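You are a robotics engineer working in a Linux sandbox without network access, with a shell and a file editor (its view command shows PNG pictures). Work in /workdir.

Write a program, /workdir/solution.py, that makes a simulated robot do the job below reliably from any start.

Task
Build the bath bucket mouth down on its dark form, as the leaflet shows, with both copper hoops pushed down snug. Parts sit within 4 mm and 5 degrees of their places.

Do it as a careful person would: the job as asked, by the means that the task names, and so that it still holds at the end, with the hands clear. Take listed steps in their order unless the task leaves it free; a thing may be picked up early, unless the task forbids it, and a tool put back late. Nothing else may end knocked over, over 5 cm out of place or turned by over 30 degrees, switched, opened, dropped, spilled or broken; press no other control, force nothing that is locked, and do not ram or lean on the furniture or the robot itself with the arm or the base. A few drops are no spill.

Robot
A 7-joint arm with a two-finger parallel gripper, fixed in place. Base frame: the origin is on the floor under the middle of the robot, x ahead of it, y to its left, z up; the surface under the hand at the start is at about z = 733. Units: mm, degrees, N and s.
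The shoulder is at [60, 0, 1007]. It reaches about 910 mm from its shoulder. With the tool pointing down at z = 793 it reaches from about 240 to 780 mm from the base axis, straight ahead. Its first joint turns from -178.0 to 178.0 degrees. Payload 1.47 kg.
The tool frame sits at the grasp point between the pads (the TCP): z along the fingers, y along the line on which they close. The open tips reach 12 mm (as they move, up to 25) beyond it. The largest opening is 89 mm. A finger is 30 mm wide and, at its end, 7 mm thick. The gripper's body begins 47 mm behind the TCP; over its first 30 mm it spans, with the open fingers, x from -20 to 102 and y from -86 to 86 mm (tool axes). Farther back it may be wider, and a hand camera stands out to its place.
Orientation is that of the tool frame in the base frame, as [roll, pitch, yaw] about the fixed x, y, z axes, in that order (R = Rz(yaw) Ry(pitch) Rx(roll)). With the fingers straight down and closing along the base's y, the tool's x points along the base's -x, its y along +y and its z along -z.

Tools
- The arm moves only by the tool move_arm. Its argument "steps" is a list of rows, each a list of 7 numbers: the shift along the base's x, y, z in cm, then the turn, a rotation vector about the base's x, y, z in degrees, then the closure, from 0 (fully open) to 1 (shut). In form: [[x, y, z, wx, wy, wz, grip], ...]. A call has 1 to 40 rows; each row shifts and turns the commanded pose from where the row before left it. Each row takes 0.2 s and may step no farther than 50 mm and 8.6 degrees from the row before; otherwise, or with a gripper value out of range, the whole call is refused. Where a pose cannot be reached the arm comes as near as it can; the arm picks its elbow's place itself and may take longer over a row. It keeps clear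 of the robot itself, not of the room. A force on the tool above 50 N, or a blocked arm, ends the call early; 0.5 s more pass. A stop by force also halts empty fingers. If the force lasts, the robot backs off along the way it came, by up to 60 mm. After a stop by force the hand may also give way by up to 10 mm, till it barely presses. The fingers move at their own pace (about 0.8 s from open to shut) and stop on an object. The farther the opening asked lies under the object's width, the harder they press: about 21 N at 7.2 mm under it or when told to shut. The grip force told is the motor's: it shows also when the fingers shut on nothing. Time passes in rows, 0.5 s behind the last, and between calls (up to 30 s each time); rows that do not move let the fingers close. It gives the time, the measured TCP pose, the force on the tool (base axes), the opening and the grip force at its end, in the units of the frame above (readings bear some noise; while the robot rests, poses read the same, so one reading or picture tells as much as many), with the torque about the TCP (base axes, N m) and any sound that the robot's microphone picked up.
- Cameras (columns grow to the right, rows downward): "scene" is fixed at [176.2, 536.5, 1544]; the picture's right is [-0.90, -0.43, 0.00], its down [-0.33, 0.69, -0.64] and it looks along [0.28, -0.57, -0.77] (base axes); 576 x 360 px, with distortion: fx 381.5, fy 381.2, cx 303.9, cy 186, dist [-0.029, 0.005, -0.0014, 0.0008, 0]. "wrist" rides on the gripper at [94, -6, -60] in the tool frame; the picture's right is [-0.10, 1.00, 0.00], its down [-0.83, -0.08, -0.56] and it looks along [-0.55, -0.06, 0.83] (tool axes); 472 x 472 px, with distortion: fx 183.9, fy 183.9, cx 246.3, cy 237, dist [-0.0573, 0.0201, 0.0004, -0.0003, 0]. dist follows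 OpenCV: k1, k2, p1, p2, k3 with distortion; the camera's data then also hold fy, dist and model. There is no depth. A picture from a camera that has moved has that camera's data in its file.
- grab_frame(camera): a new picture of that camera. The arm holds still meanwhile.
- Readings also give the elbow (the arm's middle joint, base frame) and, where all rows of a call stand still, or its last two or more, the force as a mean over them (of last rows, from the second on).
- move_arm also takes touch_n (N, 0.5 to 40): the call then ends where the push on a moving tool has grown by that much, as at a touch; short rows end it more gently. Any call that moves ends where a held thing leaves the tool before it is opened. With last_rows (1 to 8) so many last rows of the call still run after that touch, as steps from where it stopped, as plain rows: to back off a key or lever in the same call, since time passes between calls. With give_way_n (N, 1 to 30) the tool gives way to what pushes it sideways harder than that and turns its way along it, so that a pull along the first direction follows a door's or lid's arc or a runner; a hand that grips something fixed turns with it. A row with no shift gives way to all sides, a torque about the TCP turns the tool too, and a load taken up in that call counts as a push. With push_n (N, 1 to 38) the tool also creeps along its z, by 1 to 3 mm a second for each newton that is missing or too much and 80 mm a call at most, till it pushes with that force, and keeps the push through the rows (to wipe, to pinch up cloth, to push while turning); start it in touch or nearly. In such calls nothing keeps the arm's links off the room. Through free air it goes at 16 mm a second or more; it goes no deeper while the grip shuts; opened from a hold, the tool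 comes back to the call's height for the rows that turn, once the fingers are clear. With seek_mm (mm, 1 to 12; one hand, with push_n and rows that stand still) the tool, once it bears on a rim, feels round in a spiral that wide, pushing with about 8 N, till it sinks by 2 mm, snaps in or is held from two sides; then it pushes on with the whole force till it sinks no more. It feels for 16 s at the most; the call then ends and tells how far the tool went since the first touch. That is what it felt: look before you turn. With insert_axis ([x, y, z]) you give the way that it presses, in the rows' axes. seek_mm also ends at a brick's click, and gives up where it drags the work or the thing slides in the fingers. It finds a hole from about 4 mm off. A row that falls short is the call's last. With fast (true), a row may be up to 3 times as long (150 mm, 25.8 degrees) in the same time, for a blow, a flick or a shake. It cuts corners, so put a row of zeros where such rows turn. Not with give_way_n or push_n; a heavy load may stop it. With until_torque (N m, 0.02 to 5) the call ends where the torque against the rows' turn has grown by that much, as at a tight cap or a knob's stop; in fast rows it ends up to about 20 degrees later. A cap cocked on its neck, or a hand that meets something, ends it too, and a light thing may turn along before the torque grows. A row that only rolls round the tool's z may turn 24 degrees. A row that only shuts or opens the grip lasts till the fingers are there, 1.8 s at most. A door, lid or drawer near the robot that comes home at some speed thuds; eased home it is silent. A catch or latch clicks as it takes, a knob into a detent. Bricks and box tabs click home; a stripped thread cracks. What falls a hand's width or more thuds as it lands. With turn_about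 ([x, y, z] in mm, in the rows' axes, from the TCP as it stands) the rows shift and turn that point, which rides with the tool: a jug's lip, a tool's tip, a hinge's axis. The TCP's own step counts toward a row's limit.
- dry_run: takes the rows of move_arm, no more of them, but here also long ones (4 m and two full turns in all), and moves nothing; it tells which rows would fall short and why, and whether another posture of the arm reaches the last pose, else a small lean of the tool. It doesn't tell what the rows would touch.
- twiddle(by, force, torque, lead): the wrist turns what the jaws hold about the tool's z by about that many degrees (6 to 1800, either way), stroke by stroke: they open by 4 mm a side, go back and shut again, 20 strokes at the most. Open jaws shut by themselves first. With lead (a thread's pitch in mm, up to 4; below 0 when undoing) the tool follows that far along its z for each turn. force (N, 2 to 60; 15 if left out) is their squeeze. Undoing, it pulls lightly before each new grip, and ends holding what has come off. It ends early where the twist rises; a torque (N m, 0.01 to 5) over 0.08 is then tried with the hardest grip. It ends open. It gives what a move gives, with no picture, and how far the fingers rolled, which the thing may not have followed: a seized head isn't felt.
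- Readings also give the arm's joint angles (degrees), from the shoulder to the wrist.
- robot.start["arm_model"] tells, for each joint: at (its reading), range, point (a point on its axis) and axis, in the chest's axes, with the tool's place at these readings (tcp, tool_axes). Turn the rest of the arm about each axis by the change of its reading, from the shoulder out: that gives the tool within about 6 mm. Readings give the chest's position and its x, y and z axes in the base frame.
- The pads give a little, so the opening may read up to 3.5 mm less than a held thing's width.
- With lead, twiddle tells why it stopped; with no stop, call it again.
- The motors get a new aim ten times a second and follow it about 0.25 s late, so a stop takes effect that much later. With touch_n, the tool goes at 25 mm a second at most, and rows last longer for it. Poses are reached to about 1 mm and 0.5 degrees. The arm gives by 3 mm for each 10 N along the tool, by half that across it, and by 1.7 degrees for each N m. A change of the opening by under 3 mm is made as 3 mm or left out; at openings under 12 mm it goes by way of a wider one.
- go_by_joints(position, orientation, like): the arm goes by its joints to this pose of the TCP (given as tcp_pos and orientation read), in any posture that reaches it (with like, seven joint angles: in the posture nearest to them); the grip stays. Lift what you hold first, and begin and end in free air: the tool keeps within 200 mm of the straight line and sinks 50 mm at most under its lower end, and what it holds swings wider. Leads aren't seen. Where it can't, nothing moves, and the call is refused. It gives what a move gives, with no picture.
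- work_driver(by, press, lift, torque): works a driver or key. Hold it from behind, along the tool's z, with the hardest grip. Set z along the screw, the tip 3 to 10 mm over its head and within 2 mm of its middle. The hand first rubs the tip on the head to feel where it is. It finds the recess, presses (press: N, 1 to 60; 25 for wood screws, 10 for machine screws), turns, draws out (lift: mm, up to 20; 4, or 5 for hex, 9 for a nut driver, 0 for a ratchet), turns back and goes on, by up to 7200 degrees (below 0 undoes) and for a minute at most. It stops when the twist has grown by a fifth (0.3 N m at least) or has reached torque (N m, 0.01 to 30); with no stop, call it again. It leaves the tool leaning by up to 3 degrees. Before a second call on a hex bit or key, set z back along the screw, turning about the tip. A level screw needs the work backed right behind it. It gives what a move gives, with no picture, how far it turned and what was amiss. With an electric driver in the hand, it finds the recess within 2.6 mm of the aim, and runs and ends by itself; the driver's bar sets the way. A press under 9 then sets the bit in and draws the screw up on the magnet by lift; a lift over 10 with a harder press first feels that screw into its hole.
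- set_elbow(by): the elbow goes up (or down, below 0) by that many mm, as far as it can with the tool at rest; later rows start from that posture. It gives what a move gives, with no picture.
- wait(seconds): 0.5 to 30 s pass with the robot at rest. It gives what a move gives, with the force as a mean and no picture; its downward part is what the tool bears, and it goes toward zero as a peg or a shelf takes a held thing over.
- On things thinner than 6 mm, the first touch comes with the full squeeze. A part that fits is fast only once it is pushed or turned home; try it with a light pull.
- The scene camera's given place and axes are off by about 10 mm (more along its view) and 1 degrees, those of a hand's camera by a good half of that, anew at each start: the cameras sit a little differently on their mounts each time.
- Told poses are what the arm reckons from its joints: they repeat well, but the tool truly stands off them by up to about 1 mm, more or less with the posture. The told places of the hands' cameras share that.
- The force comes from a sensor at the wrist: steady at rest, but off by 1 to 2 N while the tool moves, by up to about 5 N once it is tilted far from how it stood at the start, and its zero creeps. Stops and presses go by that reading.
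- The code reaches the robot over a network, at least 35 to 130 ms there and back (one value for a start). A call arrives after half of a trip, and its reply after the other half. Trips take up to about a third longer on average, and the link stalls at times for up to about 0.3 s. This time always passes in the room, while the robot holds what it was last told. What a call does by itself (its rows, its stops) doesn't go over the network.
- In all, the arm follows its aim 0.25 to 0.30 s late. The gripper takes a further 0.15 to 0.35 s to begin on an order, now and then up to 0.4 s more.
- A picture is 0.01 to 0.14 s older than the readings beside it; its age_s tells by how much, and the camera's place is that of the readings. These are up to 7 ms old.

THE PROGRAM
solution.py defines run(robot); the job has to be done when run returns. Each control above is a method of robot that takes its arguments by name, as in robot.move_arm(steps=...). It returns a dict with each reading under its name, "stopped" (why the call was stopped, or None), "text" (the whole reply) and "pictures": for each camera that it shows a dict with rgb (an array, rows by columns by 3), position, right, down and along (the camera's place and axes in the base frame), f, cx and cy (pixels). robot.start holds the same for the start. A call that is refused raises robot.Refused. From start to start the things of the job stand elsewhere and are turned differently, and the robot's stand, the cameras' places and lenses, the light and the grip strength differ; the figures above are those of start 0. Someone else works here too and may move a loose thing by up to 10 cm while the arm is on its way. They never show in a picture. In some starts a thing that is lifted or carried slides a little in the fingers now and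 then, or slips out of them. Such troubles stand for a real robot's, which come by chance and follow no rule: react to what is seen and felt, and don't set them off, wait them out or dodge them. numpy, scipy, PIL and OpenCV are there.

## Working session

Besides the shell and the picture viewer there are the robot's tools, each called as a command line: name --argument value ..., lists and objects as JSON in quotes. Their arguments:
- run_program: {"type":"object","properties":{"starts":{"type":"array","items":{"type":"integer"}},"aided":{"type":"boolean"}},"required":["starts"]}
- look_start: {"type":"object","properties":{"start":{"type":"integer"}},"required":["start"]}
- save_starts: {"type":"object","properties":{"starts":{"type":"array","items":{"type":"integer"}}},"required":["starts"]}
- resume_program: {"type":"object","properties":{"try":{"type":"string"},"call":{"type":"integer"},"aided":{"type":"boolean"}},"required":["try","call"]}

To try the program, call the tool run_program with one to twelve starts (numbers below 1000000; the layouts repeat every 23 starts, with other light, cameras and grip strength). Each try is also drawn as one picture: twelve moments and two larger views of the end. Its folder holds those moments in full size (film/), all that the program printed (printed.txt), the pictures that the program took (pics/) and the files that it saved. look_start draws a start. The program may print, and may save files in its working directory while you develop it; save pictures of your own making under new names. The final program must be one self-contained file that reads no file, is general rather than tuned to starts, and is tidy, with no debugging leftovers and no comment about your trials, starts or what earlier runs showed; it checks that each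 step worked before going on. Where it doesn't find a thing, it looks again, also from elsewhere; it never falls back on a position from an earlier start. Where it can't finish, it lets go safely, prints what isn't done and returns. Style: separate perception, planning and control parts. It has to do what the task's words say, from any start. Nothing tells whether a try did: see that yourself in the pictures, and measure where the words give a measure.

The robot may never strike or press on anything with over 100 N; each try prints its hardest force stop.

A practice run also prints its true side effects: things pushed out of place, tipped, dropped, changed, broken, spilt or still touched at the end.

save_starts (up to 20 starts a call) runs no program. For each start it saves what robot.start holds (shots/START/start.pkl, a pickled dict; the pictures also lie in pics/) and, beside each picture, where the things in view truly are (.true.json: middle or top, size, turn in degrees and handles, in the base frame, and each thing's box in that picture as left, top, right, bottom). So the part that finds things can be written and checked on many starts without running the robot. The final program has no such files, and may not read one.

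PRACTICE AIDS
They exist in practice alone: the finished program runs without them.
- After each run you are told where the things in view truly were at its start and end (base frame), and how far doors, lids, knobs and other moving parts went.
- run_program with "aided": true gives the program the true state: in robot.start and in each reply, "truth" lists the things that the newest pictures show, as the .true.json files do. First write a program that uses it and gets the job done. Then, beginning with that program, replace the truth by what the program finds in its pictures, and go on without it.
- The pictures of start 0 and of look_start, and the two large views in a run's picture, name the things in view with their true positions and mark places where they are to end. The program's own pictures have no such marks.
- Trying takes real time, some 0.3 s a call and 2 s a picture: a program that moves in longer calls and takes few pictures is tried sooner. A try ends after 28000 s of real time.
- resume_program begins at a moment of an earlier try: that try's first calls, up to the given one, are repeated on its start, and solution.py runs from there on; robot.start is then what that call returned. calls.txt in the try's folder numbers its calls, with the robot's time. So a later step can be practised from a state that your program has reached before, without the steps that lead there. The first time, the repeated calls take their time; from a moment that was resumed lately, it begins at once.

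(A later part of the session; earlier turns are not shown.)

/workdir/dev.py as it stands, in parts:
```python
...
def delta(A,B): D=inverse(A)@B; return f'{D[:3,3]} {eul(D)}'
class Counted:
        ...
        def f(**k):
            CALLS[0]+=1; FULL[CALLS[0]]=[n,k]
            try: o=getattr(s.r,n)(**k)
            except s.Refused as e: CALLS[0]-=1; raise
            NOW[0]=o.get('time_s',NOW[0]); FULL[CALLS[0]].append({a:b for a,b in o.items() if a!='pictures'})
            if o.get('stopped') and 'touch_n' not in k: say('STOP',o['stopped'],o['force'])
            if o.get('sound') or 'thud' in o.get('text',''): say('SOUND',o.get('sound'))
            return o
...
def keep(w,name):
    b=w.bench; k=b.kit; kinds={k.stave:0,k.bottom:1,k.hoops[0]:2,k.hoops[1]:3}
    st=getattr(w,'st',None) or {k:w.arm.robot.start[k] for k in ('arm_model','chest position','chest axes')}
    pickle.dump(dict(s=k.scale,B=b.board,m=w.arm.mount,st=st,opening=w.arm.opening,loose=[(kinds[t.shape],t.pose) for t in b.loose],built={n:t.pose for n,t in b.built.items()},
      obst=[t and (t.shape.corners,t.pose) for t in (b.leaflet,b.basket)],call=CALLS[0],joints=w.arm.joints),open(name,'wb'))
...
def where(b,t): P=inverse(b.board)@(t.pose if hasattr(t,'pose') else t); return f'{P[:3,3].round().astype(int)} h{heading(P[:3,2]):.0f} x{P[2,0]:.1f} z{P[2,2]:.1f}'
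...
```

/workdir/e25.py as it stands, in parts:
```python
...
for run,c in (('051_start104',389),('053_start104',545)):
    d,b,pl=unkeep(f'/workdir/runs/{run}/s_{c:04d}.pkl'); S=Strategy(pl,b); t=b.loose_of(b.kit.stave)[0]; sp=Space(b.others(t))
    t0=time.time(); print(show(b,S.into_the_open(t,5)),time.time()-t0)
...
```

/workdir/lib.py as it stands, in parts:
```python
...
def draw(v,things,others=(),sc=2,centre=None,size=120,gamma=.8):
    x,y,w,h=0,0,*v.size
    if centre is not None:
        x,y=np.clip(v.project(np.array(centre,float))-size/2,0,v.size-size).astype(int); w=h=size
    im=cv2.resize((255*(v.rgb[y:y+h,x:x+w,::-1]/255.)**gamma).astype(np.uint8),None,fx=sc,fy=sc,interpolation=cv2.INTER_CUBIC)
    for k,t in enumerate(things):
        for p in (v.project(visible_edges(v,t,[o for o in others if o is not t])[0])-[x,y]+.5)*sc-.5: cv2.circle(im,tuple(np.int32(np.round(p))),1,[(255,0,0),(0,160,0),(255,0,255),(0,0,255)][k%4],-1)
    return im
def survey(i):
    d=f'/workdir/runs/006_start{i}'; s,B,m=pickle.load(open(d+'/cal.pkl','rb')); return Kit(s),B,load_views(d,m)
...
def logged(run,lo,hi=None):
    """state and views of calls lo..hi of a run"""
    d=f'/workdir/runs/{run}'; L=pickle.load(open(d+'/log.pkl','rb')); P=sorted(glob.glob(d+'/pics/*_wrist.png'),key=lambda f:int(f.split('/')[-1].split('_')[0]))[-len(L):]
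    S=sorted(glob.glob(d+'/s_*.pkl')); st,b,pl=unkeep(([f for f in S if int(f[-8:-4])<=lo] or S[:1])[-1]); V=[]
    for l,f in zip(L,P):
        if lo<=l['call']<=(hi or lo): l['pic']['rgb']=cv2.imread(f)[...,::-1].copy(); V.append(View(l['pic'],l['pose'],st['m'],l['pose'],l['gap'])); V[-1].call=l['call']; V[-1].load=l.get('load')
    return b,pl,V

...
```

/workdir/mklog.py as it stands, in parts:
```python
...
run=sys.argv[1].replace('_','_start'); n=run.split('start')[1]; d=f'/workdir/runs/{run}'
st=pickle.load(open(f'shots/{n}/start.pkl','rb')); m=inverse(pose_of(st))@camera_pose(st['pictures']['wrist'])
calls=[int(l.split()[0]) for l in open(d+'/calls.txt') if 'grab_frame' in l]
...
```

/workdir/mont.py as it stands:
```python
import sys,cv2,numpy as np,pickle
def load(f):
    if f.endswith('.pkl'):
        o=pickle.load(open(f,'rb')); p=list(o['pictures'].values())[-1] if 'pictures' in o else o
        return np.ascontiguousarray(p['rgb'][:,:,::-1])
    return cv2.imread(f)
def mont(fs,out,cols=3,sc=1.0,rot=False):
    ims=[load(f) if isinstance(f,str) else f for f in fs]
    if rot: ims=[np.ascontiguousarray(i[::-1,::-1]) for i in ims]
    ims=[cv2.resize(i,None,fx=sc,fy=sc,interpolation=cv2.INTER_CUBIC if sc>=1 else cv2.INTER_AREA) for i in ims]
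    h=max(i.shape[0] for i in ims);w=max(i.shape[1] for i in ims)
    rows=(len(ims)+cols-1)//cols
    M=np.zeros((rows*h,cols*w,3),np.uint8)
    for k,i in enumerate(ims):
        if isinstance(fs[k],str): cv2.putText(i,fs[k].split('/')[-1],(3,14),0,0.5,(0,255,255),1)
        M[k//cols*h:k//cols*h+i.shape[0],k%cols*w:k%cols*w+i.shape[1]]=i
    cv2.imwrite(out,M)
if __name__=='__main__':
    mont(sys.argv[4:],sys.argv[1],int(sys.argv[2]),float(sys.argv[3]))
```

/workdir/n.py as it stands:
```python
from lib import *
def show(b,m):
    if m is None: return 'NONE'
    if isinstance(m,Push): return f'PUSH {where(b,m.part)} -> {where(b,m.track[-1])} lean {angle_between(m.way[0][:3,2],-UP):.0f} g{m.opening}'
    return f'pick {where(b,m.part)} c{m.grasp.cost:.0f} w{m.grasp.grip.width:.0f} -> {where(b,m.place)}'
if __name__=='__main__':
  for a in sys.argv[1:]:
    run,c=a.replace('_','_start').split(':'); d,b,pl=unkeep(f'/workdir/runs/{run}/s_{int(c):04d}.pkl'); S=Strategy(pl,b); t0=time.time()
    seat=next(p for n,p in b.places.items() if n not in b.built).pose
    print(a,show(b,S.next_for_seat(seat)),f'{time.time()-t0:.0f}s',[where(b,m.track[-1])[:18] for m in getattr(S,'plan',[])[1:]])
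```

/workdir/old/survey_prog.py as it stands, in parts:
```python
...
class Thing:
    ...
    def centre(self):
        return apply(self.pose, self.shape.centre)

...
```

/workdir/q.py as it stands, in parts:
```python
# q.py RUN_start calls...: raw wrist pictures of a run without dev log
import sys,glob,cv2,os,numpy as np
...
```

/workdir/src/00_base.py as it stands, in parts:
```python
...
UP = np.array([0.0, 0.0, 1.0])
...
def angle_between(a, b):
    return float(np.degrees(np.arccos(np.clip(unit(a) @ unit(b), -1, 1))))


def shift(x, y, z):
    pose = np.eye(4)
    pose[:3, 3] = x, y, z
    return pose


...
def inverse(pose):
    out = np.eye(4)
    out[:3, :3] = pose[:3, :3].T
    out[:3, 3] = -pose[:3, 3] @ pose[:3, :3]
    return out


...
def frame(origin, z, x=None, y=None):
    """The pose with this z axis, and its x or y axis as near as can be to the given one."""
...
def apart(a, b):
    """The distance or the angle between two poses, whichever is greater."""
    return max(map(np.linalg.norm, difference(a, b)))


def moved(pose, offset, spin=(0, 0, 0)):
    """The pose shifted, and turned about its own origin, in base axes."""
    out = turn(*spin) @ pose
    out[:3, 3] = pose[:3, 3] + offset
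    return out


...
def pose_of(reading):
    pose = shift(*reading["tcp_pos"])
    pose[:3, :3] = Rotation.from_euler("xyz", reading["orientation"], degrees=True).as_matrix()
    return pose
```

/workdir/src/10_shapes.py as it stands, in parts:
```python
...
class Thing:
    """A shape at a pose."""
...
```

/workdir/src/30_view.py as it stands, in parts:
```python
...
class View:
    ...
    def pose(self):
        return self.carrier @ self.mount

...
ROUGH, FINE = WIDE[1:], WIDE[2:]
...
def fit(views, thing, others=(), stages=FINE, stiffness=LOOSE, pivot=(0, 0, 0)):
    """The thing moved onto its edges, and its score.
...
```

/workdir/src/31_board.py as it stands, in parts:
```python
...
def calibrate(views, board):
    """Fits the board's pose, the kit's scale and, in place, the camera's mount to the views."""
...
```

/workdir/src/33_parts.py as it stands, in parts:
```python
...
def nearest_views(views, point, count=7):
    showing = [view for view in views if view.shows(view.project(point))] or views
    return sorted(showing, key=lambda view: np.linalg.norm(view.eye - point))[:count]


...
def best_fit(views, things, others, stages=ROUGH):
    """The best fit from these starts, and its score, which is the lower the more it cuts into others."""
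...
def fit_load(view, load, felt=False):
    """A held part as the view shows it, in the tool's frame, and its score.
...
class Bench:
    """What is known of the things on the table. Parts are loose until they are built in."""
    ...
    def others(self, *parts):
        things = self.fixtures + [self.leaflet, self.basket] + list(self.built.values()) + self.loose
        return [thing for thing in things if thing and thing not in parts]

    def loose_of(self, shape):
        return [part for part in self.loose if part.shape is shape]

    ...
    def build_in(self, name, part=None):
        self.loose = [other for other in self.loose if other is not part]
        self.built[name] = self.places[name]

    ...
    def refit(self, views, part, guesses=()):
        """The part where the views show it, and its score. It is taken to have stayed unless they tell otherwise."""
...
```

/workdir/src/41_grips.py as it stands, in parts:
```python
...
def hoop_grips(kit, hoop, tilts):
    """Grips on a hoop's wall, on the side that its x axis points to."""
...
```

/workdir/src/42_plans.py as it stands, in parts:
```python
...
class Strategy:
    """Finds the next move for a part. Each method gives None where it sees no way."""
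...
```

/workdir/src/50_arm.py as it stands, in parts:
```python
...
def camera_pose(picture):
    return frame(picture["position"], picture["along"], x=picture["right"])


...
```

View /workdir/v/p.png

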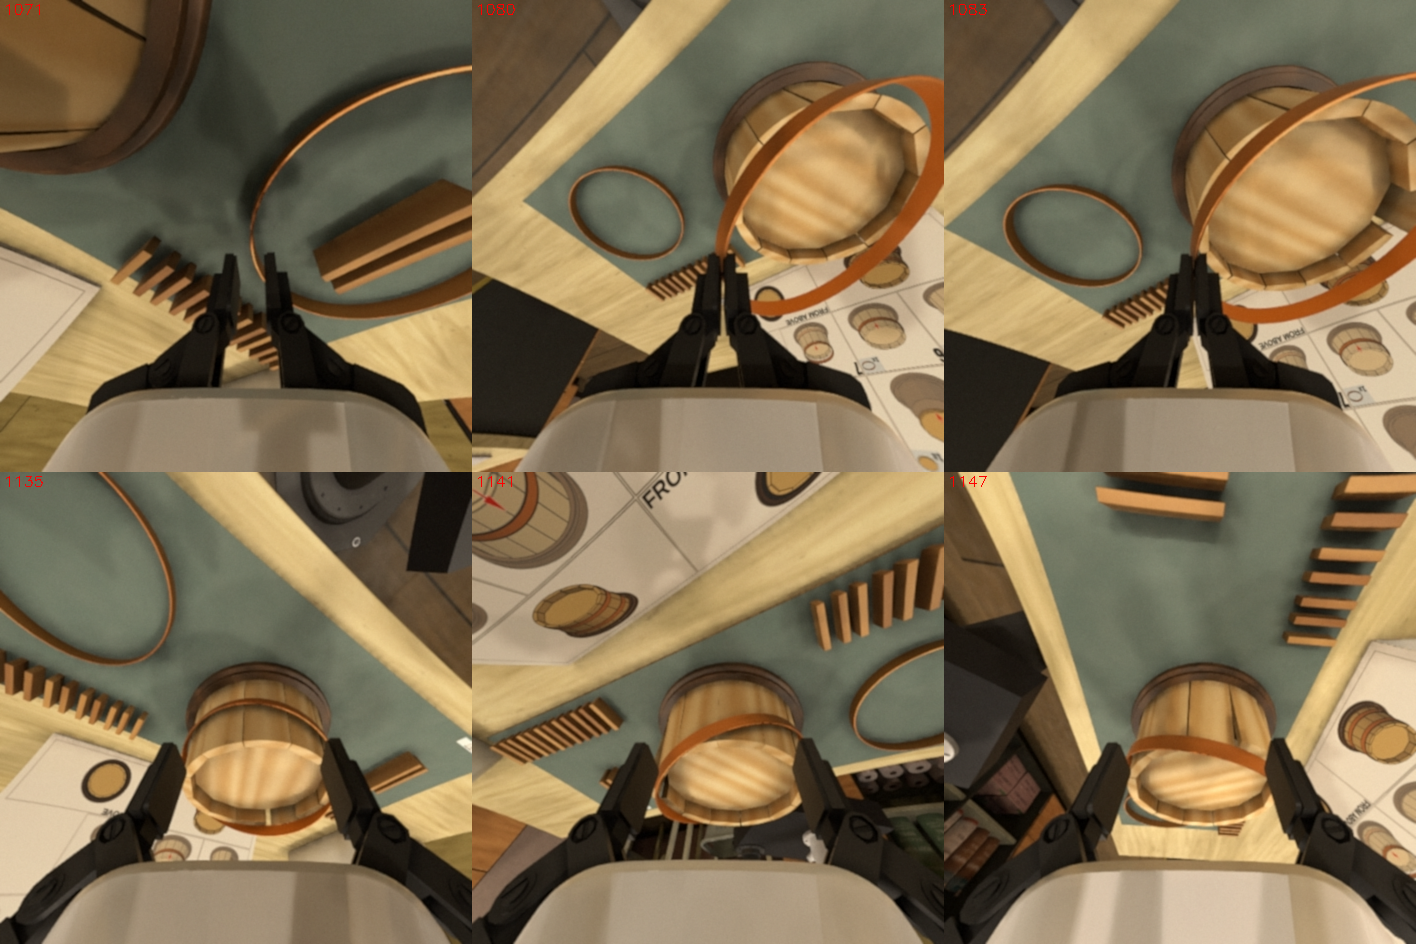

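```bash
cd /workdir && cat > mkstate.py <<'E'
# mkstate.py RUN_start like_RUN_start call formz: calibrates a run without dev log, state with the wall built
from lib import *
import shutil,types
run,like=[a.replace('_','_start') for a in sys.argv[1:3]]; c=int(sys.argv[3]); n=run.split('start')[1]
st=pickle.load(open(f'shots/{n}/start.pkl','rb')); m=inverse(pose_of(st))@camera_pose(st['pictures']['wrist'])
d=pickle.load(open(sorted(glob.glob(f'runs/{like}/s_*.pkl'))[0],'rb')); d['m']=m; d['st']={k:st[k] for k in d['st']}; pickle.dump(d,open(f'runs/{run}/s_0000.pkl','wb'))
b,pl,V=logged(run,1,52); kit,B,s=calibrate(V,b.board); m=V[0].mount; e=b.board[2,3]-B[2,3]; print(len(V),s,kit.scale,b.kit.scale,e)
m[2,3]-=e; b=Bench(kit,moved(B,e*UP)); b.survey(V); b.loose=[t for t in b.loose if t.shape in kit.hoops]
for k in list(b.places)[:13]: b.build_in(k)
CALLS[0]=c; keep(types.SimpleNamespace(bench=b,st=d['st'],arm=types.SimpleNamespace(mount=m,opening=89,joints=np.zeros(7))),f'runs/{run}/s_{c:04d}.pkl'); os.remove(f'runs/{run}/s_0000.pkl')
print([where(b,t) for t in b.loose])
E
python mkstate.py 054_125 049_102 1065
cat > e26.py <<'E'
from lib import *
from n import show
run='054_start125'
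L=pickle.load(open(f'runs/{run}/log.pkl','rb'))
for l in L: l['gap']=3 if l['call'] in(1080,1083) else 17 if 1065<l['call']<1132 else 89
pickle.dump(L,open(f'runs/{run}/log.pkl','wb'))
b,pl,V=logged(run,1069,1083); S=Strategy(pl,b); h=b.loose_of(b.kit.hoops[0])[0]
h2,s=b.refit(V[:2],h); print('seen',s,where(b,h),where(b,h2))
g=V[1].carrier@shift(0,0,28); h2.pose=frame(h2.centre,h2.pose[:3,2],x=g[:3,3]-h2.centre)
gr=min(hoop_grips(b.kit,h2,[0]),key=lambda x:apart(h2.pose@x.local,g)); print('off',delta(g,h2.pose@gr.local))
load=first=Thing(h.shape,inverse(gr.local)); ims=[draw(v,[h2],b.others(h),1.5) for v in V[:2]]
for v in V[2:]:
    l,s=fit_load(v,load); t=Thing(l.shape,v.carrier@l.pose); print(v.call,round(s,2),delta(first.pose,l.pose),where(b,t),angle_between(t.pose[:3,2],UP),'tool',where(b,v.carrier),angle_between(v.carrier[:3,2],-UP)); ims.append(draw(v,[Thing(l.shape,v.carrier@first.pose),t],(),1.5)); load=l
mont(ims,'v/a.png',2)
E
python e26.py
```

```text
17 0.5019512588457925 1.0393039739450578 1.0369961691450142 1.5217264447663865
['[-58 270  14] h-49 x-0.1 z1.0']Traceback (most recent call last):
  File "/workdir/e26.py", line 7, in <module>
    b,pl,V=logged(run,1069,1083); S=Strategy(pl,b); h=b.loose_of(b.kit.hoops[0])[0]
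                                                      ~~~~~~~~~~~~~~~~~~~~~~~~~~^^^
IndexError: list index out of range
```

View /workdir/v/a.png

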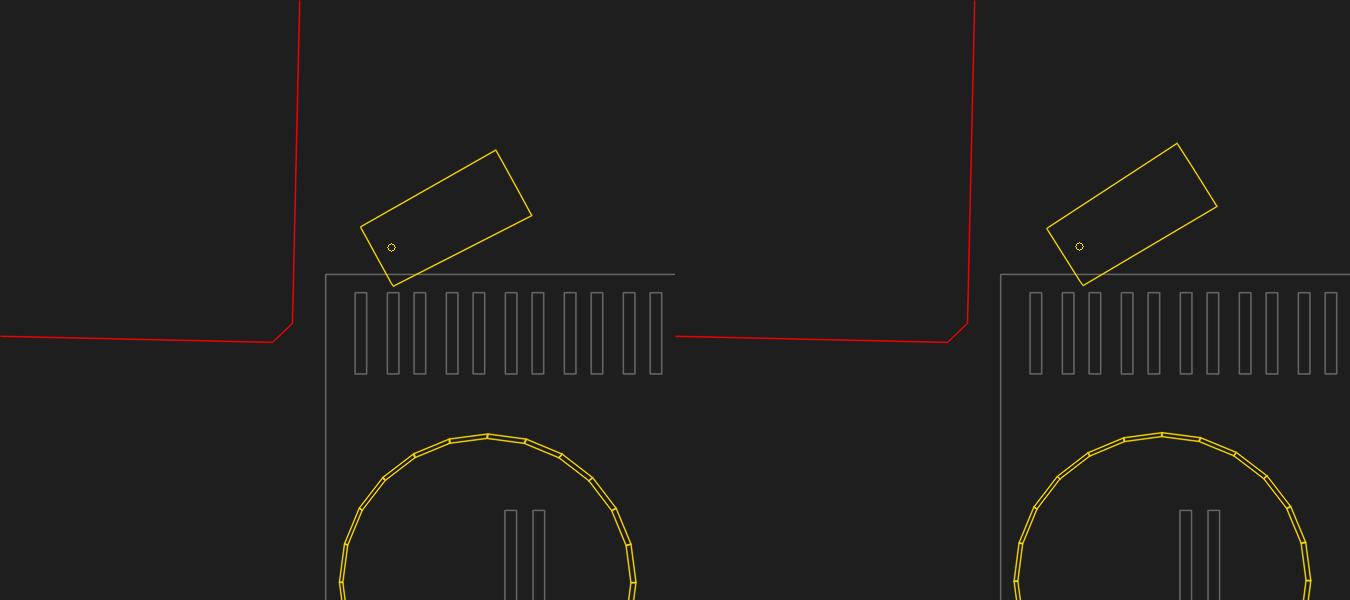

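```bash
cd /workdir && python mkstate.py 054_125 049_102 1065 && python e26.py
```

```text
17 0.4998252797627953 1.0393536896104723 1.0369961691450142 1.5800935496060902
['[-58 271  14] h-45 x-0.1 z1.0', '[ -66 -277    0] h-86 x-0.0 z1.0']
seen 0.0 [ -66 -277    0] h-86 x-0.0 z1.0 [ -66 -277    0] h-86 x-0.0 z1.0
off [ 351.  -193.8   16. ] [   4.1   -0.6 -118.9]
1080 0.37 [  4.9   0.6 -31.6] [  1.5 -16.6   0.3] [ -2  -4 168] h65 x0.3 z1.0 16.664511158219334 tool [-49 -84 224] h-152 x0.0 z-1.0 0.05372457787246487
1083 0.23 [  4.9   3.  -31.9] [  1.6 -17.5   0.1] [  2   1 132] h60 x0.2 z1.0 13.735729918303468 tool [-48 -81 182] h82 x0.0 z-1.0 4.019653578061115
```

```bash
cd /workdir && python - <<'E'
import cv2
im=cv2.imread('v/a.png'); cv2.imwrite('v/a.png',im[im.shape[0]//2:im.shape[0]//2+540])
E
cat > e27.py <<'E'
from lib import *
def one(run):
    b,pl,V=logged(run,1,52); V=V[-17:]; out=[]; H=[t for t in b.loose if t.shape in b.kit.hoops]
    if run.startswith('054'): b.built={}; b.loose=[]; b.survey(V)
    b.loose=[t for t in b.loose if t.shape is b.kit.bottom]
    for h in sorted(H,key=lambda h:b.kit.hoops.index(h.shape)):
        flat=shift(*h.centre[:2],b.board[2,3]+b.kit.hoop_height/2); s=''
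        for sh in b.kit.hoops:
            F=[best_fit(V,[Thing(sh,moved(flat,z*UP))],b.others()) for z in (0,4,8,-4)]; f,sc=max(F,key=lambda x:x[1])
            g,s2=fit(nearest_views(V,h.centre),Thing(sh,flat),b.others(),ROUGH,(.3,.3,1e3,1e4,1e4,1)); g3,s3=fit(V,Thing(sh,flat),b.others(),ROUGH)
            s+=f' {sc:.2f} z{f.centre[2]-flat[2,3]:+.0f} t{angle_between(f.pose[:3,2],UP):.0f} flat {s2:.2f} all {s3:.2f} z{g3.centre[2]-flat[2,3]:+.0f}|'
        out.append(s)
    return run[9:]+' ||'.join(out)
from multiprocessing import Pool
for r in Pool(2).imap(one,['054_start125']+[f.split('/')[1] for f in sorted(glob.glob('runs/051*')+glob.glob('runs/049*'))]): print(r,flush=True)
E
python e27.py
```

```text
125 0.44 z-8 t3 flat 0.35 all 0.46 z-7| 0.48 z+1 t3 flat 0.56 all 0.56 z-1| || 0.52 z-1 t1 flat 0.53 all 0.54 z-1| 0.51 z+6 t3 flat 0.36 all 0.50 z+6|
100 0.59 z-1 t1 flat 0.59 all 0.65 z-1| 0.54 z+5 t3 flat 0.40 all 0.53 z+5| || 0.45 z-8 t7 flat 0.37 all 0.53 z-8| 0.60 z-2 t3 flat 0.62 all 0.66 z-2|
101 0.60 z-1 t2 flat 0.61 all 0.68 z-2| 0.51 z+5 t3 flat 0.44 all 0.54 z+5| || 0.44 z-7 t5 flat 0.48 all 0.53 z-5| 0.66 z-1 t1 flat 0.65 all 0.69 z-1|
102 0.61 z+1 t1 flat 0.58 all 0.60 z+0| 0.49 z+8 t4 flat 0.38 all 0.48 z+7| || 0.42 z-8 t4 flat 0.35 all 0.47 z-7| 0.59 z-1 t1 flat 0.58 all 0.64 z-1|
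103 0.56 z-2 t2 flat 0.55 all 0.61 z-2| 0.50 z+6 t2 flat 0.38 all 0.49 z+5| || 0.34 z-7 t5 flat 0.35 all 0.46 z-7| 0.57 z-1 t2 flat 0.54 all 0.61 z-1|
92 0.56 z-1 t2 flat 0.56 all 0.58 z+1| 0.43 z+6 t4 flat 0.41 all 0.46 z+6| || 0.34 z-9 t9 flat 0.33 all 0.45 z-8| 0.64 z-2 t6 flat 0.39 all 0.67 z-2|
93 0.49 z+1 t2 flat 0.44 all 0.51 z-2| 0.43 z+5 t3 flat 0.34 all 0.44 z+5| || 0.38 z-6 t7 flat 0.35 all 0.45 z-8| 0.53 z-2 t2 flat 0.54 all 0.59 z-1|
94 0.55 z-2 t2 flat 0.52 all 0.62 z-2| 0.46 z+5 t3 flat 0.39 all 0.50 z+5| || 0.37 z-9 t6 flat 0.36 all 0.43 z-7| 0.65 z-1 t1 flat 0.62 all 0.65 z-1|
95 0.56 z-1 t2 flat 0.59 all 0.62 z-1| 0.51 z+8 t5 flat 0.44 all 0.50 z+6| || 0.36 z-7 t6 flat 0.35 all 0.49 z-7| 0.56 z-0 t2 flat 0.54 all 0.61 z-1|
96 0.60 z+0 t1 flat 0.60 all 0.63 z-1| 0.49 z+7 t4 flat 0.42 all 0.53 z+6| || 0.59 z-8 t0 flat 0.37 all 0.54 z-7| 0.57 z-2 t3 flat 0.62 all 0.63 z-1|
97 0.59 z-2 t1 flat 0.58 all 0.63 z-2| 0.47 z+7 t4 flat 0.38 all 0.47 z+6| || 0.41 z-9 t6 flat 0.39 all 0.54 z-10| 0.61 z-2 t2 flat 0.60 all 0.68 z-1|
98 0.59 z-1 t1 flat 0.59 all 0.63 z-1| 0.40 z+6 t4 flat 0.37 all 0.46 z+6| || 0.40 z-5 t3 flat 0.40 all 0.51 z-7| 0.61 z-1 t1 flat 0.62 all 0.65 z-1|
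99 0.50 z+2 t3 flat 0.49 all 0.54 z-1| 0.44 z+6 t3 flat 0.35 all 0.45 z+5| || 0.40 z-6 t4 flat 0.39 all 0.45 z-8| 0.56 z-1 t2 flat 0.57 all 0.63 z-1|
104 0.53 z-0 t1 flat 0.53 all 0.61 z-2| 0.47 z+5 t3 flat 0.38 all 0.48 z+5| || 0.33 z-8 t6 flat 0.33 all 0.46 z-8| 0.57 z-2 t1 flat 0.58 all 0.65 z-2|
105 0.56 z-1 t1 flat 0.55 all 0.61 z-1| 0.47 z+6 t3 flat 0.39 all 0.46 z+6| || 0.40 z-7 t4 flat 0.37 all 0.49 z-6| 0.58 z-1 t1 flat 0.56 all 0.63 z-1|
106 0.48 z-2 t2 flat 0.49 all 0.54 z-1| 0.48 z+5 t2 flat 0.38 all 0.46 z+5| || 0.31 z-8 t8 flat 0.30 all 0.40 z-8| 0.53 z-1 t1 flat 0.52 all 0.51 z-1|
107 0.63 z-1 t2 flat 0.62 all 0.65 z-1| 0.51 z+5 t3 flat 0.40 all 0.50 z+4| || 0.44 z-8 t5 flat 0.41 all 0.52 z-7| 0.62 z-1 t1 flat 0.62 all 0.65 z-0|
108 0.53 z-1 t2 flat 0.53 all 0.57 z-1| 0.50 z+4 t3 flat 0.41 all 0.49 z+4| || 0.39 z-8 t3 flat 0.34 all 0.44 z-7| 0.53 z-1 t1 flat 0.53 all 0.59 z-2|
109 0.51 z+5 t1 flat 0.47 all 0.48 z+4| 0.46 z+6 t3 flat 0.37 all 0.48 z+5| || 0.44 z-7 t2 flat 0.31 all 0.41 z-6| 0.46 z+1 t3 flat 0.51 all 0.53 z+0|
110 0.62 z-0 t1 flat 0.59 all 0.62 z-0| 0.51 z+4 t3 flat 0.40 all 0.51 z+5| || 0.35 z-8 t6 flat 0.33 all 0.44 z-7| 0.66 z-1 t1 flat 0.63 all 0.66 z-1|
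111 0.63 z-1 t1 flat 0.60 all 0.66 z-1| 0.53 z+5 t3 flat 0.41 all 0.51 z+5| || 0.42 z-8 t4 flat 0.36 all 0.52 z-7| 0.62 z-2 t1 flat 0.60 all 0.63 z-1|
112 0.58 z-1 t2 flat 0.58 all 0.62 z-2| 0.51 z+6 t3 flat 0.40 all 0.49 z+5| || 0.38 z-8 t3 flat 0.34 all 0.48 z-7| 0.55 z+0 t2 flat 0.55 all 0.60 z-0|
113 0.53 z+2 t2 flat 0.54 all 0.54 z+0| 0.49 z+5 t4 flat 0.38 all 0.50 z+5| || 0.48 z-5 t2 flat 0.34 all 0.52 z-4| 0.52 z+0 t2 flat 0.56 all 0.56 z-1|
114 0.56 z-1 t2 flat 0.58 all 0.63 z-1| 0.49 z+6 t4 flat 0.39 all 0.49 z+6| || 0.46 z-8 t5 flat 0.36 all 0.55 z-8| 0.59 z-2 t2 flat 0.58 all 0.65 z-1|
115 0.58 z-1 t1 flat 0.55 all 0.58 z+1| 0.46 z+5 t2 flat 0.39 all 0.48 z+5| || 0.37 z-9 t9 flat 0.32 all 0.45 z-6| 0.66 z-2 t6 flat 0.40 all 0.69 z-2|
```

View /workdir/v/a.png

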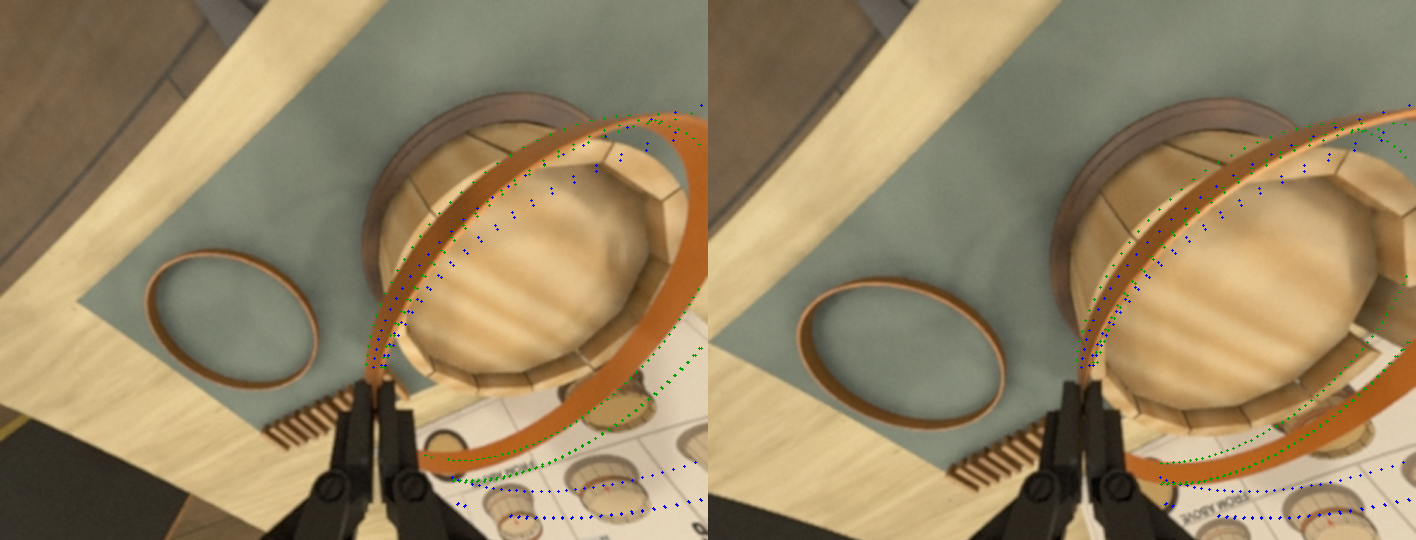

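```bash
cd /workdir && sed -i 's/h=b.loose_of(b.kit.hoops\[0\])\[0\]/h=Thing(b.kit.hoops[0],b.board@shift(-58,271,b.kit.hoop_height\/2))/' e26.py && python e26.py; for f in runs/049*/trace.txt runs/051*/trace.txt; do awk -v f=${f:14:3} '/STEP/{h=/hoop/;n=0} h&&/ pick /{p=$0;sub(/.*pick /,"",p);sub(/ h.*/,"",p)} h&&/ seen /{s=$0; sub(/.*\] \[.*\] \[/,"[",s); sub(/ h.*/,"",s)} h&&/picked/{g=$5} h&&/ load /&&!n++{l=$0; sub(/.*\] \[/,"[",l); print f,p,s,g,$4,l}' $f; done | paste - - | tr -s ' '; sed -n '/def ascent/,$p' src/40_space.py; grep -n "^[A-Z_]* =" src/40_space.py
```

```text
seen 0.5746073443822552 [-58 271   8] h0 x0.0 z1.0 [-59 272   8] h65 x-0.0 z1.0
off [ 0.  -0.4 -1. ] [-0.7 -1.3 -1.4]
1080 0.37 [  4.9   0.6 -31.6] [  1.5 -16.6   0.3] [ -2  -4 168] h65 x0.3 z1.0 16.664511158219334 tool [-49 -84 224] h-152 x0.0 z-1.0 0.05372457787246487
1083 0.23 [  4.9   3.  -31.9] [  1.6 -17.5   0.1] [  2   1 132] h60 x0.2 z1.0 13.735729918303468 tool [-48 -81 182] h82 x0.0 z-1.0 4.019653578061115
100 [-83 311 10] [-82 311 8] 3.9 0.56 [ 0.9 -5.1 -0.1]	100 [ -91 -274 6] [ -90 -275 8] 2.8 0.58 [-0. -4.9 -0.1]
101 [-57 256 9] [-56 256 8] 3.2 0.65 [ 5.2 0.3 -0. ]	101 [-56 257 9] [-57 256 8] 3.6 0.55 [-0.1 -3. 0. ]
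101 [ -80 -315 9] [ -81 -313 8] 3.6 0.68 [-0.2 -2.7 0. ]	103 [ -72 -303 9] [ -70 -303 8] 4.0 0.44 [-0.1 -2.6 -0.1]
103 [-69 323 10] [-67 323 9] 4.0 0.48 [ 0.9 -6.2 -0.3]	92/ [-74 246 9] [-73 245 8] 3.1 0.57 [ 0.5 -5.2 -0. ]
92/ [-113 -350 8] [-113 -350 7] 3.1 0.55 [ 0.5 -5.3 -0. ]	93/ [-84 287 9] [-83 288 8] 3.4 0.52 [ 1.3 -4.9 -0.1]
93/ [ -48 -311 9] [ -50 -311 8] 3.0 0.59 [ 0.2 -2.6 -0.1]	94/ [-60 265 6] [-58 265 8] 3.2 0.51 [ 1.2 -4.7 -0.1]
94/ [-101 -348 9] [-100 -348 8] 4.0 0.54 [ 0.9 -5.3 -0.1]	95/ [ -60 -241 9] [ -60 -240 8] 3.6 0.54 [ 0.1 -3.1 0. ]
95/ [-64 289 9] [-64 288 8] 3.2 0.52 [-0.8 -4.5 -0. ]	96/ [-38 262 9] [-38 264 9] 3.5 0.68 [ -1.1 -10.1 0.2]
96/ [ -59 -300 10] [ -59 -299 9] 3.1 0.67 [ 1.7 -7.1 -0.2]	97/ [-65 239 9] [-64 240 9] 3.9 0.6 [ 0.2 -9. 0.2]
97/ [ -57 -312 9] [ -56 -312 8] 3.9 0.56 [ 0.5 -3.8 0. ]	98/ [-57 255 9] [-56 256 8] 3.2 0.67 [-0.6 -4.4 -0.2]
98/ [ -69 -302 10] [ -69 -302 8] 3.5 0.67 [ 0.3 -2.9 -0. ]	99/ [-57 244 9] [-58 246 8] 2.9 0.52 [ 1.8 -2.8 -0.1]
99/ [ -80 -332 9] [ -79 -330 8] 4.0 0.51 [ 0.5 -5.5 0.1]	105 [-58 262 10] [-57 263 8] 4.0 0.54 [ 1.4 -6.2 0. ]
105 [ -60 -253 9] [ -59 -252 8] 3.2 0.55 [ 0.4 -5.2 -0. ]	106 [-58 260 9] [-57 260 9] 3.5 0.69 [-0.2 -4.4 0. ]
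106 [ -93 -312 9] [ -94 -310 8] 3.5 0.68 [-0.1 -3.6 -0. ]	107 [-46 299 10] [-47 299 8] 3.6 0.69 [ 0.2 -6. -0. ]
107 [ -51 -307 9] [ -51 -306 8] 3.2 0.68 [-1.2 -5.9 -0.1]	108 [-22 316 24] [-23 315 23] 3.2 0.64 [ 0.1 -8.3 -0.1]
108 [-110 -264 9] [-110 -262 8] 4.0 0.64 [ 0.2 -6. 0. ]	109 [-55 254 13] [-55 254 8] 3.6 0.58 [ 0.3 -4.3 -0. ]
109 [ -87 -267 9] [ -87 -267 8] 3.2 0.62 [-1.6 -6.3 0.1]	110 [-80 297 9] [-80 296 8] 3.1 0.76 [-0.4 -4.1 0.1]
110 [-108 -326 8] [-107 -325 8] 3.1 0.67 [-0.3 -2.3 -0. ]	111 [-76 321 10] [-76 320 8] 3.9 0.53 [ 0.4 -6.2 0.1]
111 [ -40 -219 9] [ -40 -218 9] 3.9 0.53 [ 0.6 -4.9 -0.1]	112 [ -55 -331 9] [ -54 -331 8] 3.7 0.5 [ 2.1 -5.5 -0. ]
112 [-78 266 9] [-77 265 8] 3.7 0.54 [ 1.2 -4.7 -0. ]	113 [-79 280 6] [-81 280 8] 3.2 0.65 [-0.4 -2.8 0. ]
113 [ -60 -279 9] [ -61 -277 8] 2.9 0.74 [ 0.1 -3.6 -0.1]	114 [-67 283 10] [-66 283 9] 4.1 0.67 [ -0.2 -15.2 0.3]
114 [ -36 -288 9] [ -34 -288 9] 3.6 0.69 [-0.9 -6. 0.2]	115 [-75 244 9] [-73 245 8] 3.0 0.58 [ 0.4 -3.6 -0.1]
115 [-113 -351 8] [-113 -350 7] 3.0 0.51 [ 0.8 -1.6 -0.1]	
    def ascent(self, space, pose, joints, gap, load=None):
        """Poses, with their joints, that lead up from a pose: straight up where they can, else aside or turning."""
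        kinematics, margin = self.kinematics, self.room(space, pose, gap, load, 6.0) - 1.5
        for _ in range(30):
            here, spare = pose[:3, 3], min(kinematics.slack(joints) - 0.1, SPARE)
            inward = -level(kinematics.bearing(here))
            easing = 6 * unit(difference(pose, self.downward(here, 0.9 * joints[6]))[1])
            for share, spin in itertools.product((0, 0.3, -0.3, 0.8, -0.8, 3, -3), (0 * UP, easing)):
                goal = moved(pose, 20 * unit(UP + share * inward), spin)
                reached = kinematics.solve(goal, joints, spare=spare)
                if reached is not None and self.is_clear(space, between(pose, goal, 11, 10), gap, load, margin):
                    pose, joints = goal, reached
                    yield pose, joints
                    break
            else:
                return

    def stops(self, start, goal):
        """The joints at which a swing has to stop over so that the tool does not sag on its way."""
        first, middle, last = (self.kinematics.forward(q)[0] for q in (start, (start + goal) / 2, goal))
        sag = (first[:3, 3] + last[:3, 3]) / 2 - middle[:3, 3]
        if sag[2] < 40 and np.linalg.norm(sag) < 170:
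            return [goal]
        joints = self.kinematics.solve(moved(middle, max(sag[2], 0) * UP), (start + goal) / 2)
        joints = (start + goal) / 2 if joints is None else joints
        return self.stops(start, joints) + self.stops(joints, goal)

    def swing_is_clear(self, space, start, goal, gap, load):
        return all(self.room(space, pose, gap, load, 25) > 20 and self.arm_is_clear(space, joints)
                   for joints, pose in self.kinematics.sweep(start, goal))

    def route(self, space, start, joints, goal, gap, load):
        """The poses to rise through, the joints to swing through, and the poses that lead down to the goal."""
        ways = [(start, joints)], [(goal, self.kinematics.posture(goal, LEAST_SPARE))]
        if ways[1][0][1] is not None and self.room(space, goal, gap, load) > -0.5:
            ascents = [self.ascent(space, *way[0], gap, load) for way in ways]
            for height in (max if load else min)(start[2, 3], goal[2, 3]) + np.arange(-5, 450, 20):
                for way, ascent in zip(ways, ascents):
                    while way[-1][0][2, 3] < height and (step := next(ascent, None)):
                        way.append(step)
                first, last = (way[-1][1] for way in ways)
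                stops = self.stops(first, last)
                if all(self.swing_is_clear(space, *leg, gap, load) for leg in zip([first] + stops, stops)):
                    return [pose for pose, _ in ways[0][1:]], stops, [pose for pose, _ in reversed(ways[1])]
        raise Trouble("there is no free way to a pose")


5:LIFT = 36.0
6:HOVER = 6.0
7:ARM_RADIUS = 60.0
8:SPARE = 5.0
9:LEAST_SPARE = 1.5
```

```bash
cd /workdir && cmp solution.py old/solution_054.py && echo same && diff -r src old/src_054 && echo src_same; wc -l src/*.py solution.py; awk 'length>120' solution.py | wc -l; python unused.py; ls runs | tail -15
```

```text
same
src_same
   112 src/00_base.py
   125 src/10_shapes.py
   103 src/20_kit.py
   190 src/30_view.py
    76 src/31_board.py
    79 src/32_lines.py
   437 src/33_parts.py
   217 src/40_space.py
   128 src/41_grips.py
   316 src/42_plans.py
    91 src/50_arm.py
   139 src/60_scout.py
   206 src/61_handler.py
   234 src/62_builder.py
  2453 solution.py
  4906 total
0
def run
arg way_out self
undefined set()
051_start114
051_start115
053_start104
054_start116
054_start117
054_start118
054_start119
054_start120
054_start121
054_start122
054_start123
054_start124
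054_start125
054_start126
054_start127
```

```bash
cd /workdir && cat src/61_handler.py
```

```text
# ======================================================================================
# Control: handling parts
# ======================================================================================

# How far the downward hand gives for each newton on it.
GIVE = np.array([0.15, 0.15, 0.3])


class Handler(Scout):
    """Carries out transfers and pushes. `job` is the transfer under way."""

    def __init__(self, robot):
        super().__init__(robot)
        self.strategy = self.job = self.just_seen = None

    def reach_in(self, pose):
        """Goes the last bit of the way to a part, and gives up if the fingers meet something."""
        start = self.arm.pose
        if self.arm.touch(pose, force=8, step=4) > 3:
            self.arm.move(start, step=15)
            raise Trouble("the fingers met something on their way in")
        self.arm.move(pose)

    def pick(self, move):
        """Has a close look at the part, grips it and lifts it. Tells whether the plan still held."""
        arm = self.arm
        arm.grip(move.grasp.opening)
        if move.part is self.just_seen:
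            self.travel(move.grasp.before)
        else:
            self.just_seen = self.bench.find_again(self.look_closely(move.grasp.before), move.part)
            before, move = arm.pose, self.strategy.again(move, self.just_seen)
            if move is None or apart(before, move.grasp.before) > 25:
                return False
            arm.opening = move.grasp.opening
            arm.move(move.grasp.before, step=15)
        self.job, self.just_seen = move, None
        self.reach_in(move.grasp.pose)
        self.bench.loose.remove(move.part)
        self.load = Thing(move.part.shape, inverse(move.grasp.pose) @ move.part.pose)
        self.close_on(move.grasp)
        self.pull_free(move.lift)
        self.check_grip()
        return True

    def pull_free(self, lift):
        """Lifts the load gently. A stave that is stuck upright is rocked to and fro until it comes."""
        arm, start, part = self.arm, self.arm.pose, self.job.part
        stands = part.shape is self.bench.kit.stave and abs(part.pose[2, 2]) > 0.9
        for lean in both_ways(*[18] * 6) if stands else both_ways(3):
            if lean:
                self.rock(start @ turn(0, lean, 0))
            if arm.touch(moved(arm.pose, lift), force=np.clip(10 + arm.force[2], 4, 10), step=4) < 10:
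                if lean:
                    self.check_load()
                return
        self.rock(start)
        raise Trouble("a part did not come free")

    def rock(self, attitude):
        """Turns the hand into an attitude about the load's far end, keeping up a light pull."""
        arm, space = self.arm, Space(self.bench.others())
        way = [arm.pose] + between(arm.pose, attitude, np.inf, 4)
        for before, after in zip(way, way[1:]):
            spin, lever = difference(before, after)[1], -1.5 * arm.pose[:3, :3] @ self.load.centre
            goal = moved(arm.pose, apply(turn(*spin), lever) - lever + GIVE * (arm.force + 7 * UP), spin)
            if self.planner.room(space, goal, arm.gap) < 3 or self.kinematics.solve(goal, arm.joints) is None:
                return
            arm.touch(goal, force=8, step=4)
            self.check_grip()

    def close_on(self, grasp):
        """Shuts the fingers; again a little higher if they catch on the support."""
        arm = self.arm
        arm.grip(0)
        for height in (1.2, 2.4):
            if arm.gap > grasp.grip.width + 3.5:
                arm.grip(grasp.opening)
                arm.move(moved(grasp.pose, height * UP))
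                arm.grip(0)
        self.check_grip()

    def check_grip(self):
        width = self.job.grasp.grip.width
        if self.arm.gap < max(width - 5, width / 3):
            raise Trouble("the part is not between the fingers")
        if self.arm.gap > width + 4:
            raise Trouble("the fingers hold something other than was meant")

    def check_load(self, felt=False):
        """Looks how the part sits in the hand by now."""
        self.check_grip()
        load, score = fit_load(self.arm.look(), self.load, felt)
        if score < 0.35:
            raise Trouble("the part in the hand is not seen where it should be")
        self.load = load

    def tool_for(self, place, offset=(0, 0, 0)):
        return moved(place @ inverse(self.load.pose), offset)

    def bring_over(self, place, offset):
        """Carries the load to near its place, and makes sure that it can be set down as it sits in the hand."""
        self.travel(self.tool_for(place, offset))
        self.check_load()
        if self.planner.room(Space(self.bench.others()), self.tool_for(place), self.arm.gap) < 0:
            raise Trouble("the part has slid too far in the fingers")

    def feel_foot(self, perch):
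        """Touches a stave down at a place, to learn how far it has slid along its length."""
        arm, contact = self.arm, self.tool_for(perch)
        arm.touch(moved(contact, 12 * UP), force=4, step=4)
        felt = 1.5 < arm.touch(moved(contact, -6 * UP), force=3, step=0.8) < 17
        if felt:
            self.load = Thing(self.load.shape, self.load.pose @ shift(0, 0, contact[2, 3] - arm.pose[2, 3]))
        arm.move_by(12 * UP, step=6)
        self.check_load(felt)

    def insert(self, place, depth, outward):
        """Lowers a stave's foot into a groove of this depth, coming from a little outward.

        Tells whether that went smoothly.
        """
        arm, across, gripped = self.arm, unit(place[:3, 0] * (1, 1, 0)), self.load
        self.bring_over(place, (depth + 25) * UP + 2 * outward * across)
        smooth = apart(gripped.pose, self.load.pose) < 1.6
        for error in (0, 0, -1.2, 1.2, -2.4, 2.4):
            if outward and not smooth:
                self.feel_foot(moved(place, depth * UP + 2 * outward * across))
            entry = moved(place, (depth + 7) * UP + error * across)
            if arm.touch(self.tool_for(entry, outward * across), self.tool_for(entry), force=4, step=4) < 2.5:
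                self.check_load()
                arm.settle(self.tool_for(entry), step=3)
                if arm.touch(self.tool_for(entry, -(depth + 8) * UP), force=5, step=1.5) < 1 + 0.55 * depth:
                    self.check_grip()
                    return smooth
            arm.move_by(12 * UP + outward * across, step=8)
            self.check_load()
            smooth = False
        raise Trouble("a stave's foot did not go into its groove")

    def release(self, spare=14):
        """Opens the fingers and draws them off the part. Gives the part as it was left."""
        arm = self.arm
        part = Thing(self.load.shape, arm.pose @ self.load.pose)
        arm.grip(self.job.grasp.grip.width + spare)
        self.job = self.load = None
        arm.move(arm.pose @ shift(0, 0, -30), step=10)
        return part

    def put_aside(self, move):
        """Stands a stave in a slot, or lays a part flat."""
        if move.part.shape is self.bench.kit.stave and abs(move.place[2, 2]) > 0.5:
            self.insert(move.place, self.bench.kit.slot_height, 0)
        else:
            self.bring_over(move.place, 30 * UP)
            self.arm.move(self.tool_for(move.place), step=10)
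            self.arm.touch(self.tool_for(move.place, (1 - HOVER) * UP), force=3)
        self.bench.loose.append(self.release())

    def push(self, move):
        """Has a close look at a lying stave, pushes it if it is still there, and finds it again."""
        arm, bench, part = self.arm, self.bench, move.part
        arm.grip(move.opening)
        if part is not self.just_seen:
            self.just_seen = bench.find_again(self.look_round(part.centre), part)
            return
        self.strategy.pushed_from.append(part)
        self.travel(move.before)
        self.reach_in(move.way[0])
        arm.touch(*move.way[1:], force=7, step=6)
        arm.move_by(RUN_UP * unit(difference(move.way[-1], move.way[-2])[0]))
        arm.touch(moved(arm.pose, 20 * UP), force=8, step=5)
        guesses = [bench.settled(Thing(part.shape, pose)).moved(0 * UP, spin * UP)
                   for pose in move.track[1::2] for spin in (0, 12, -12, 25, -25)]
        guesses += [part.moved(difference(move.way[0], pose)[0]) for pose in move.way[2::2]]
        self.just_seen = bench.find_again(self.look_round(guesses[-1].centre), part, guesses)
        if apart(part.pose, self.just_seen.pose) < 3:
            self.strategy.failed_at.append(move.track[3])
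            raise Trouble("a stave did not follow a push")

    def poise(self, tips, across):
        """Brings the shut fingertips to a point from above, and gives the tool's pose there."""
        pose = self.planner.upright(Space(self.bench.others()), tips, across)
        if self.arm.opening:
            self.arm.grip(0)
        self.travel(moved(pose, 15 * UP))
        self.reach_in(pose)
        return pose

    def let_go(self):
        """Gives up a transfer: puts back what the hand holds, or else sets it down where it is."""
        arm, job = self.arm, self.job
        if job:
            self.strategy.failed_at += [job.grasp.pose, job.place]
        if self.load and arm.gap > 1.2:
            goal = job.grasp.pose
            try:
                if apart(arm.pose, goal) > LIFT + 5:
                    self.travel(moved(goal, job.lift))
            except Trouble:
                goal = moved(arm.pose, (self.bench.table_height - arm.pose[2, 3]) * UP)
            arm.touch(goal, force=5, step=3)
            self.bench.loose.append(self.release(job.grasp.opening - job.grasp.grip.width))
        self.job = self.load = self.just_seen = None
```

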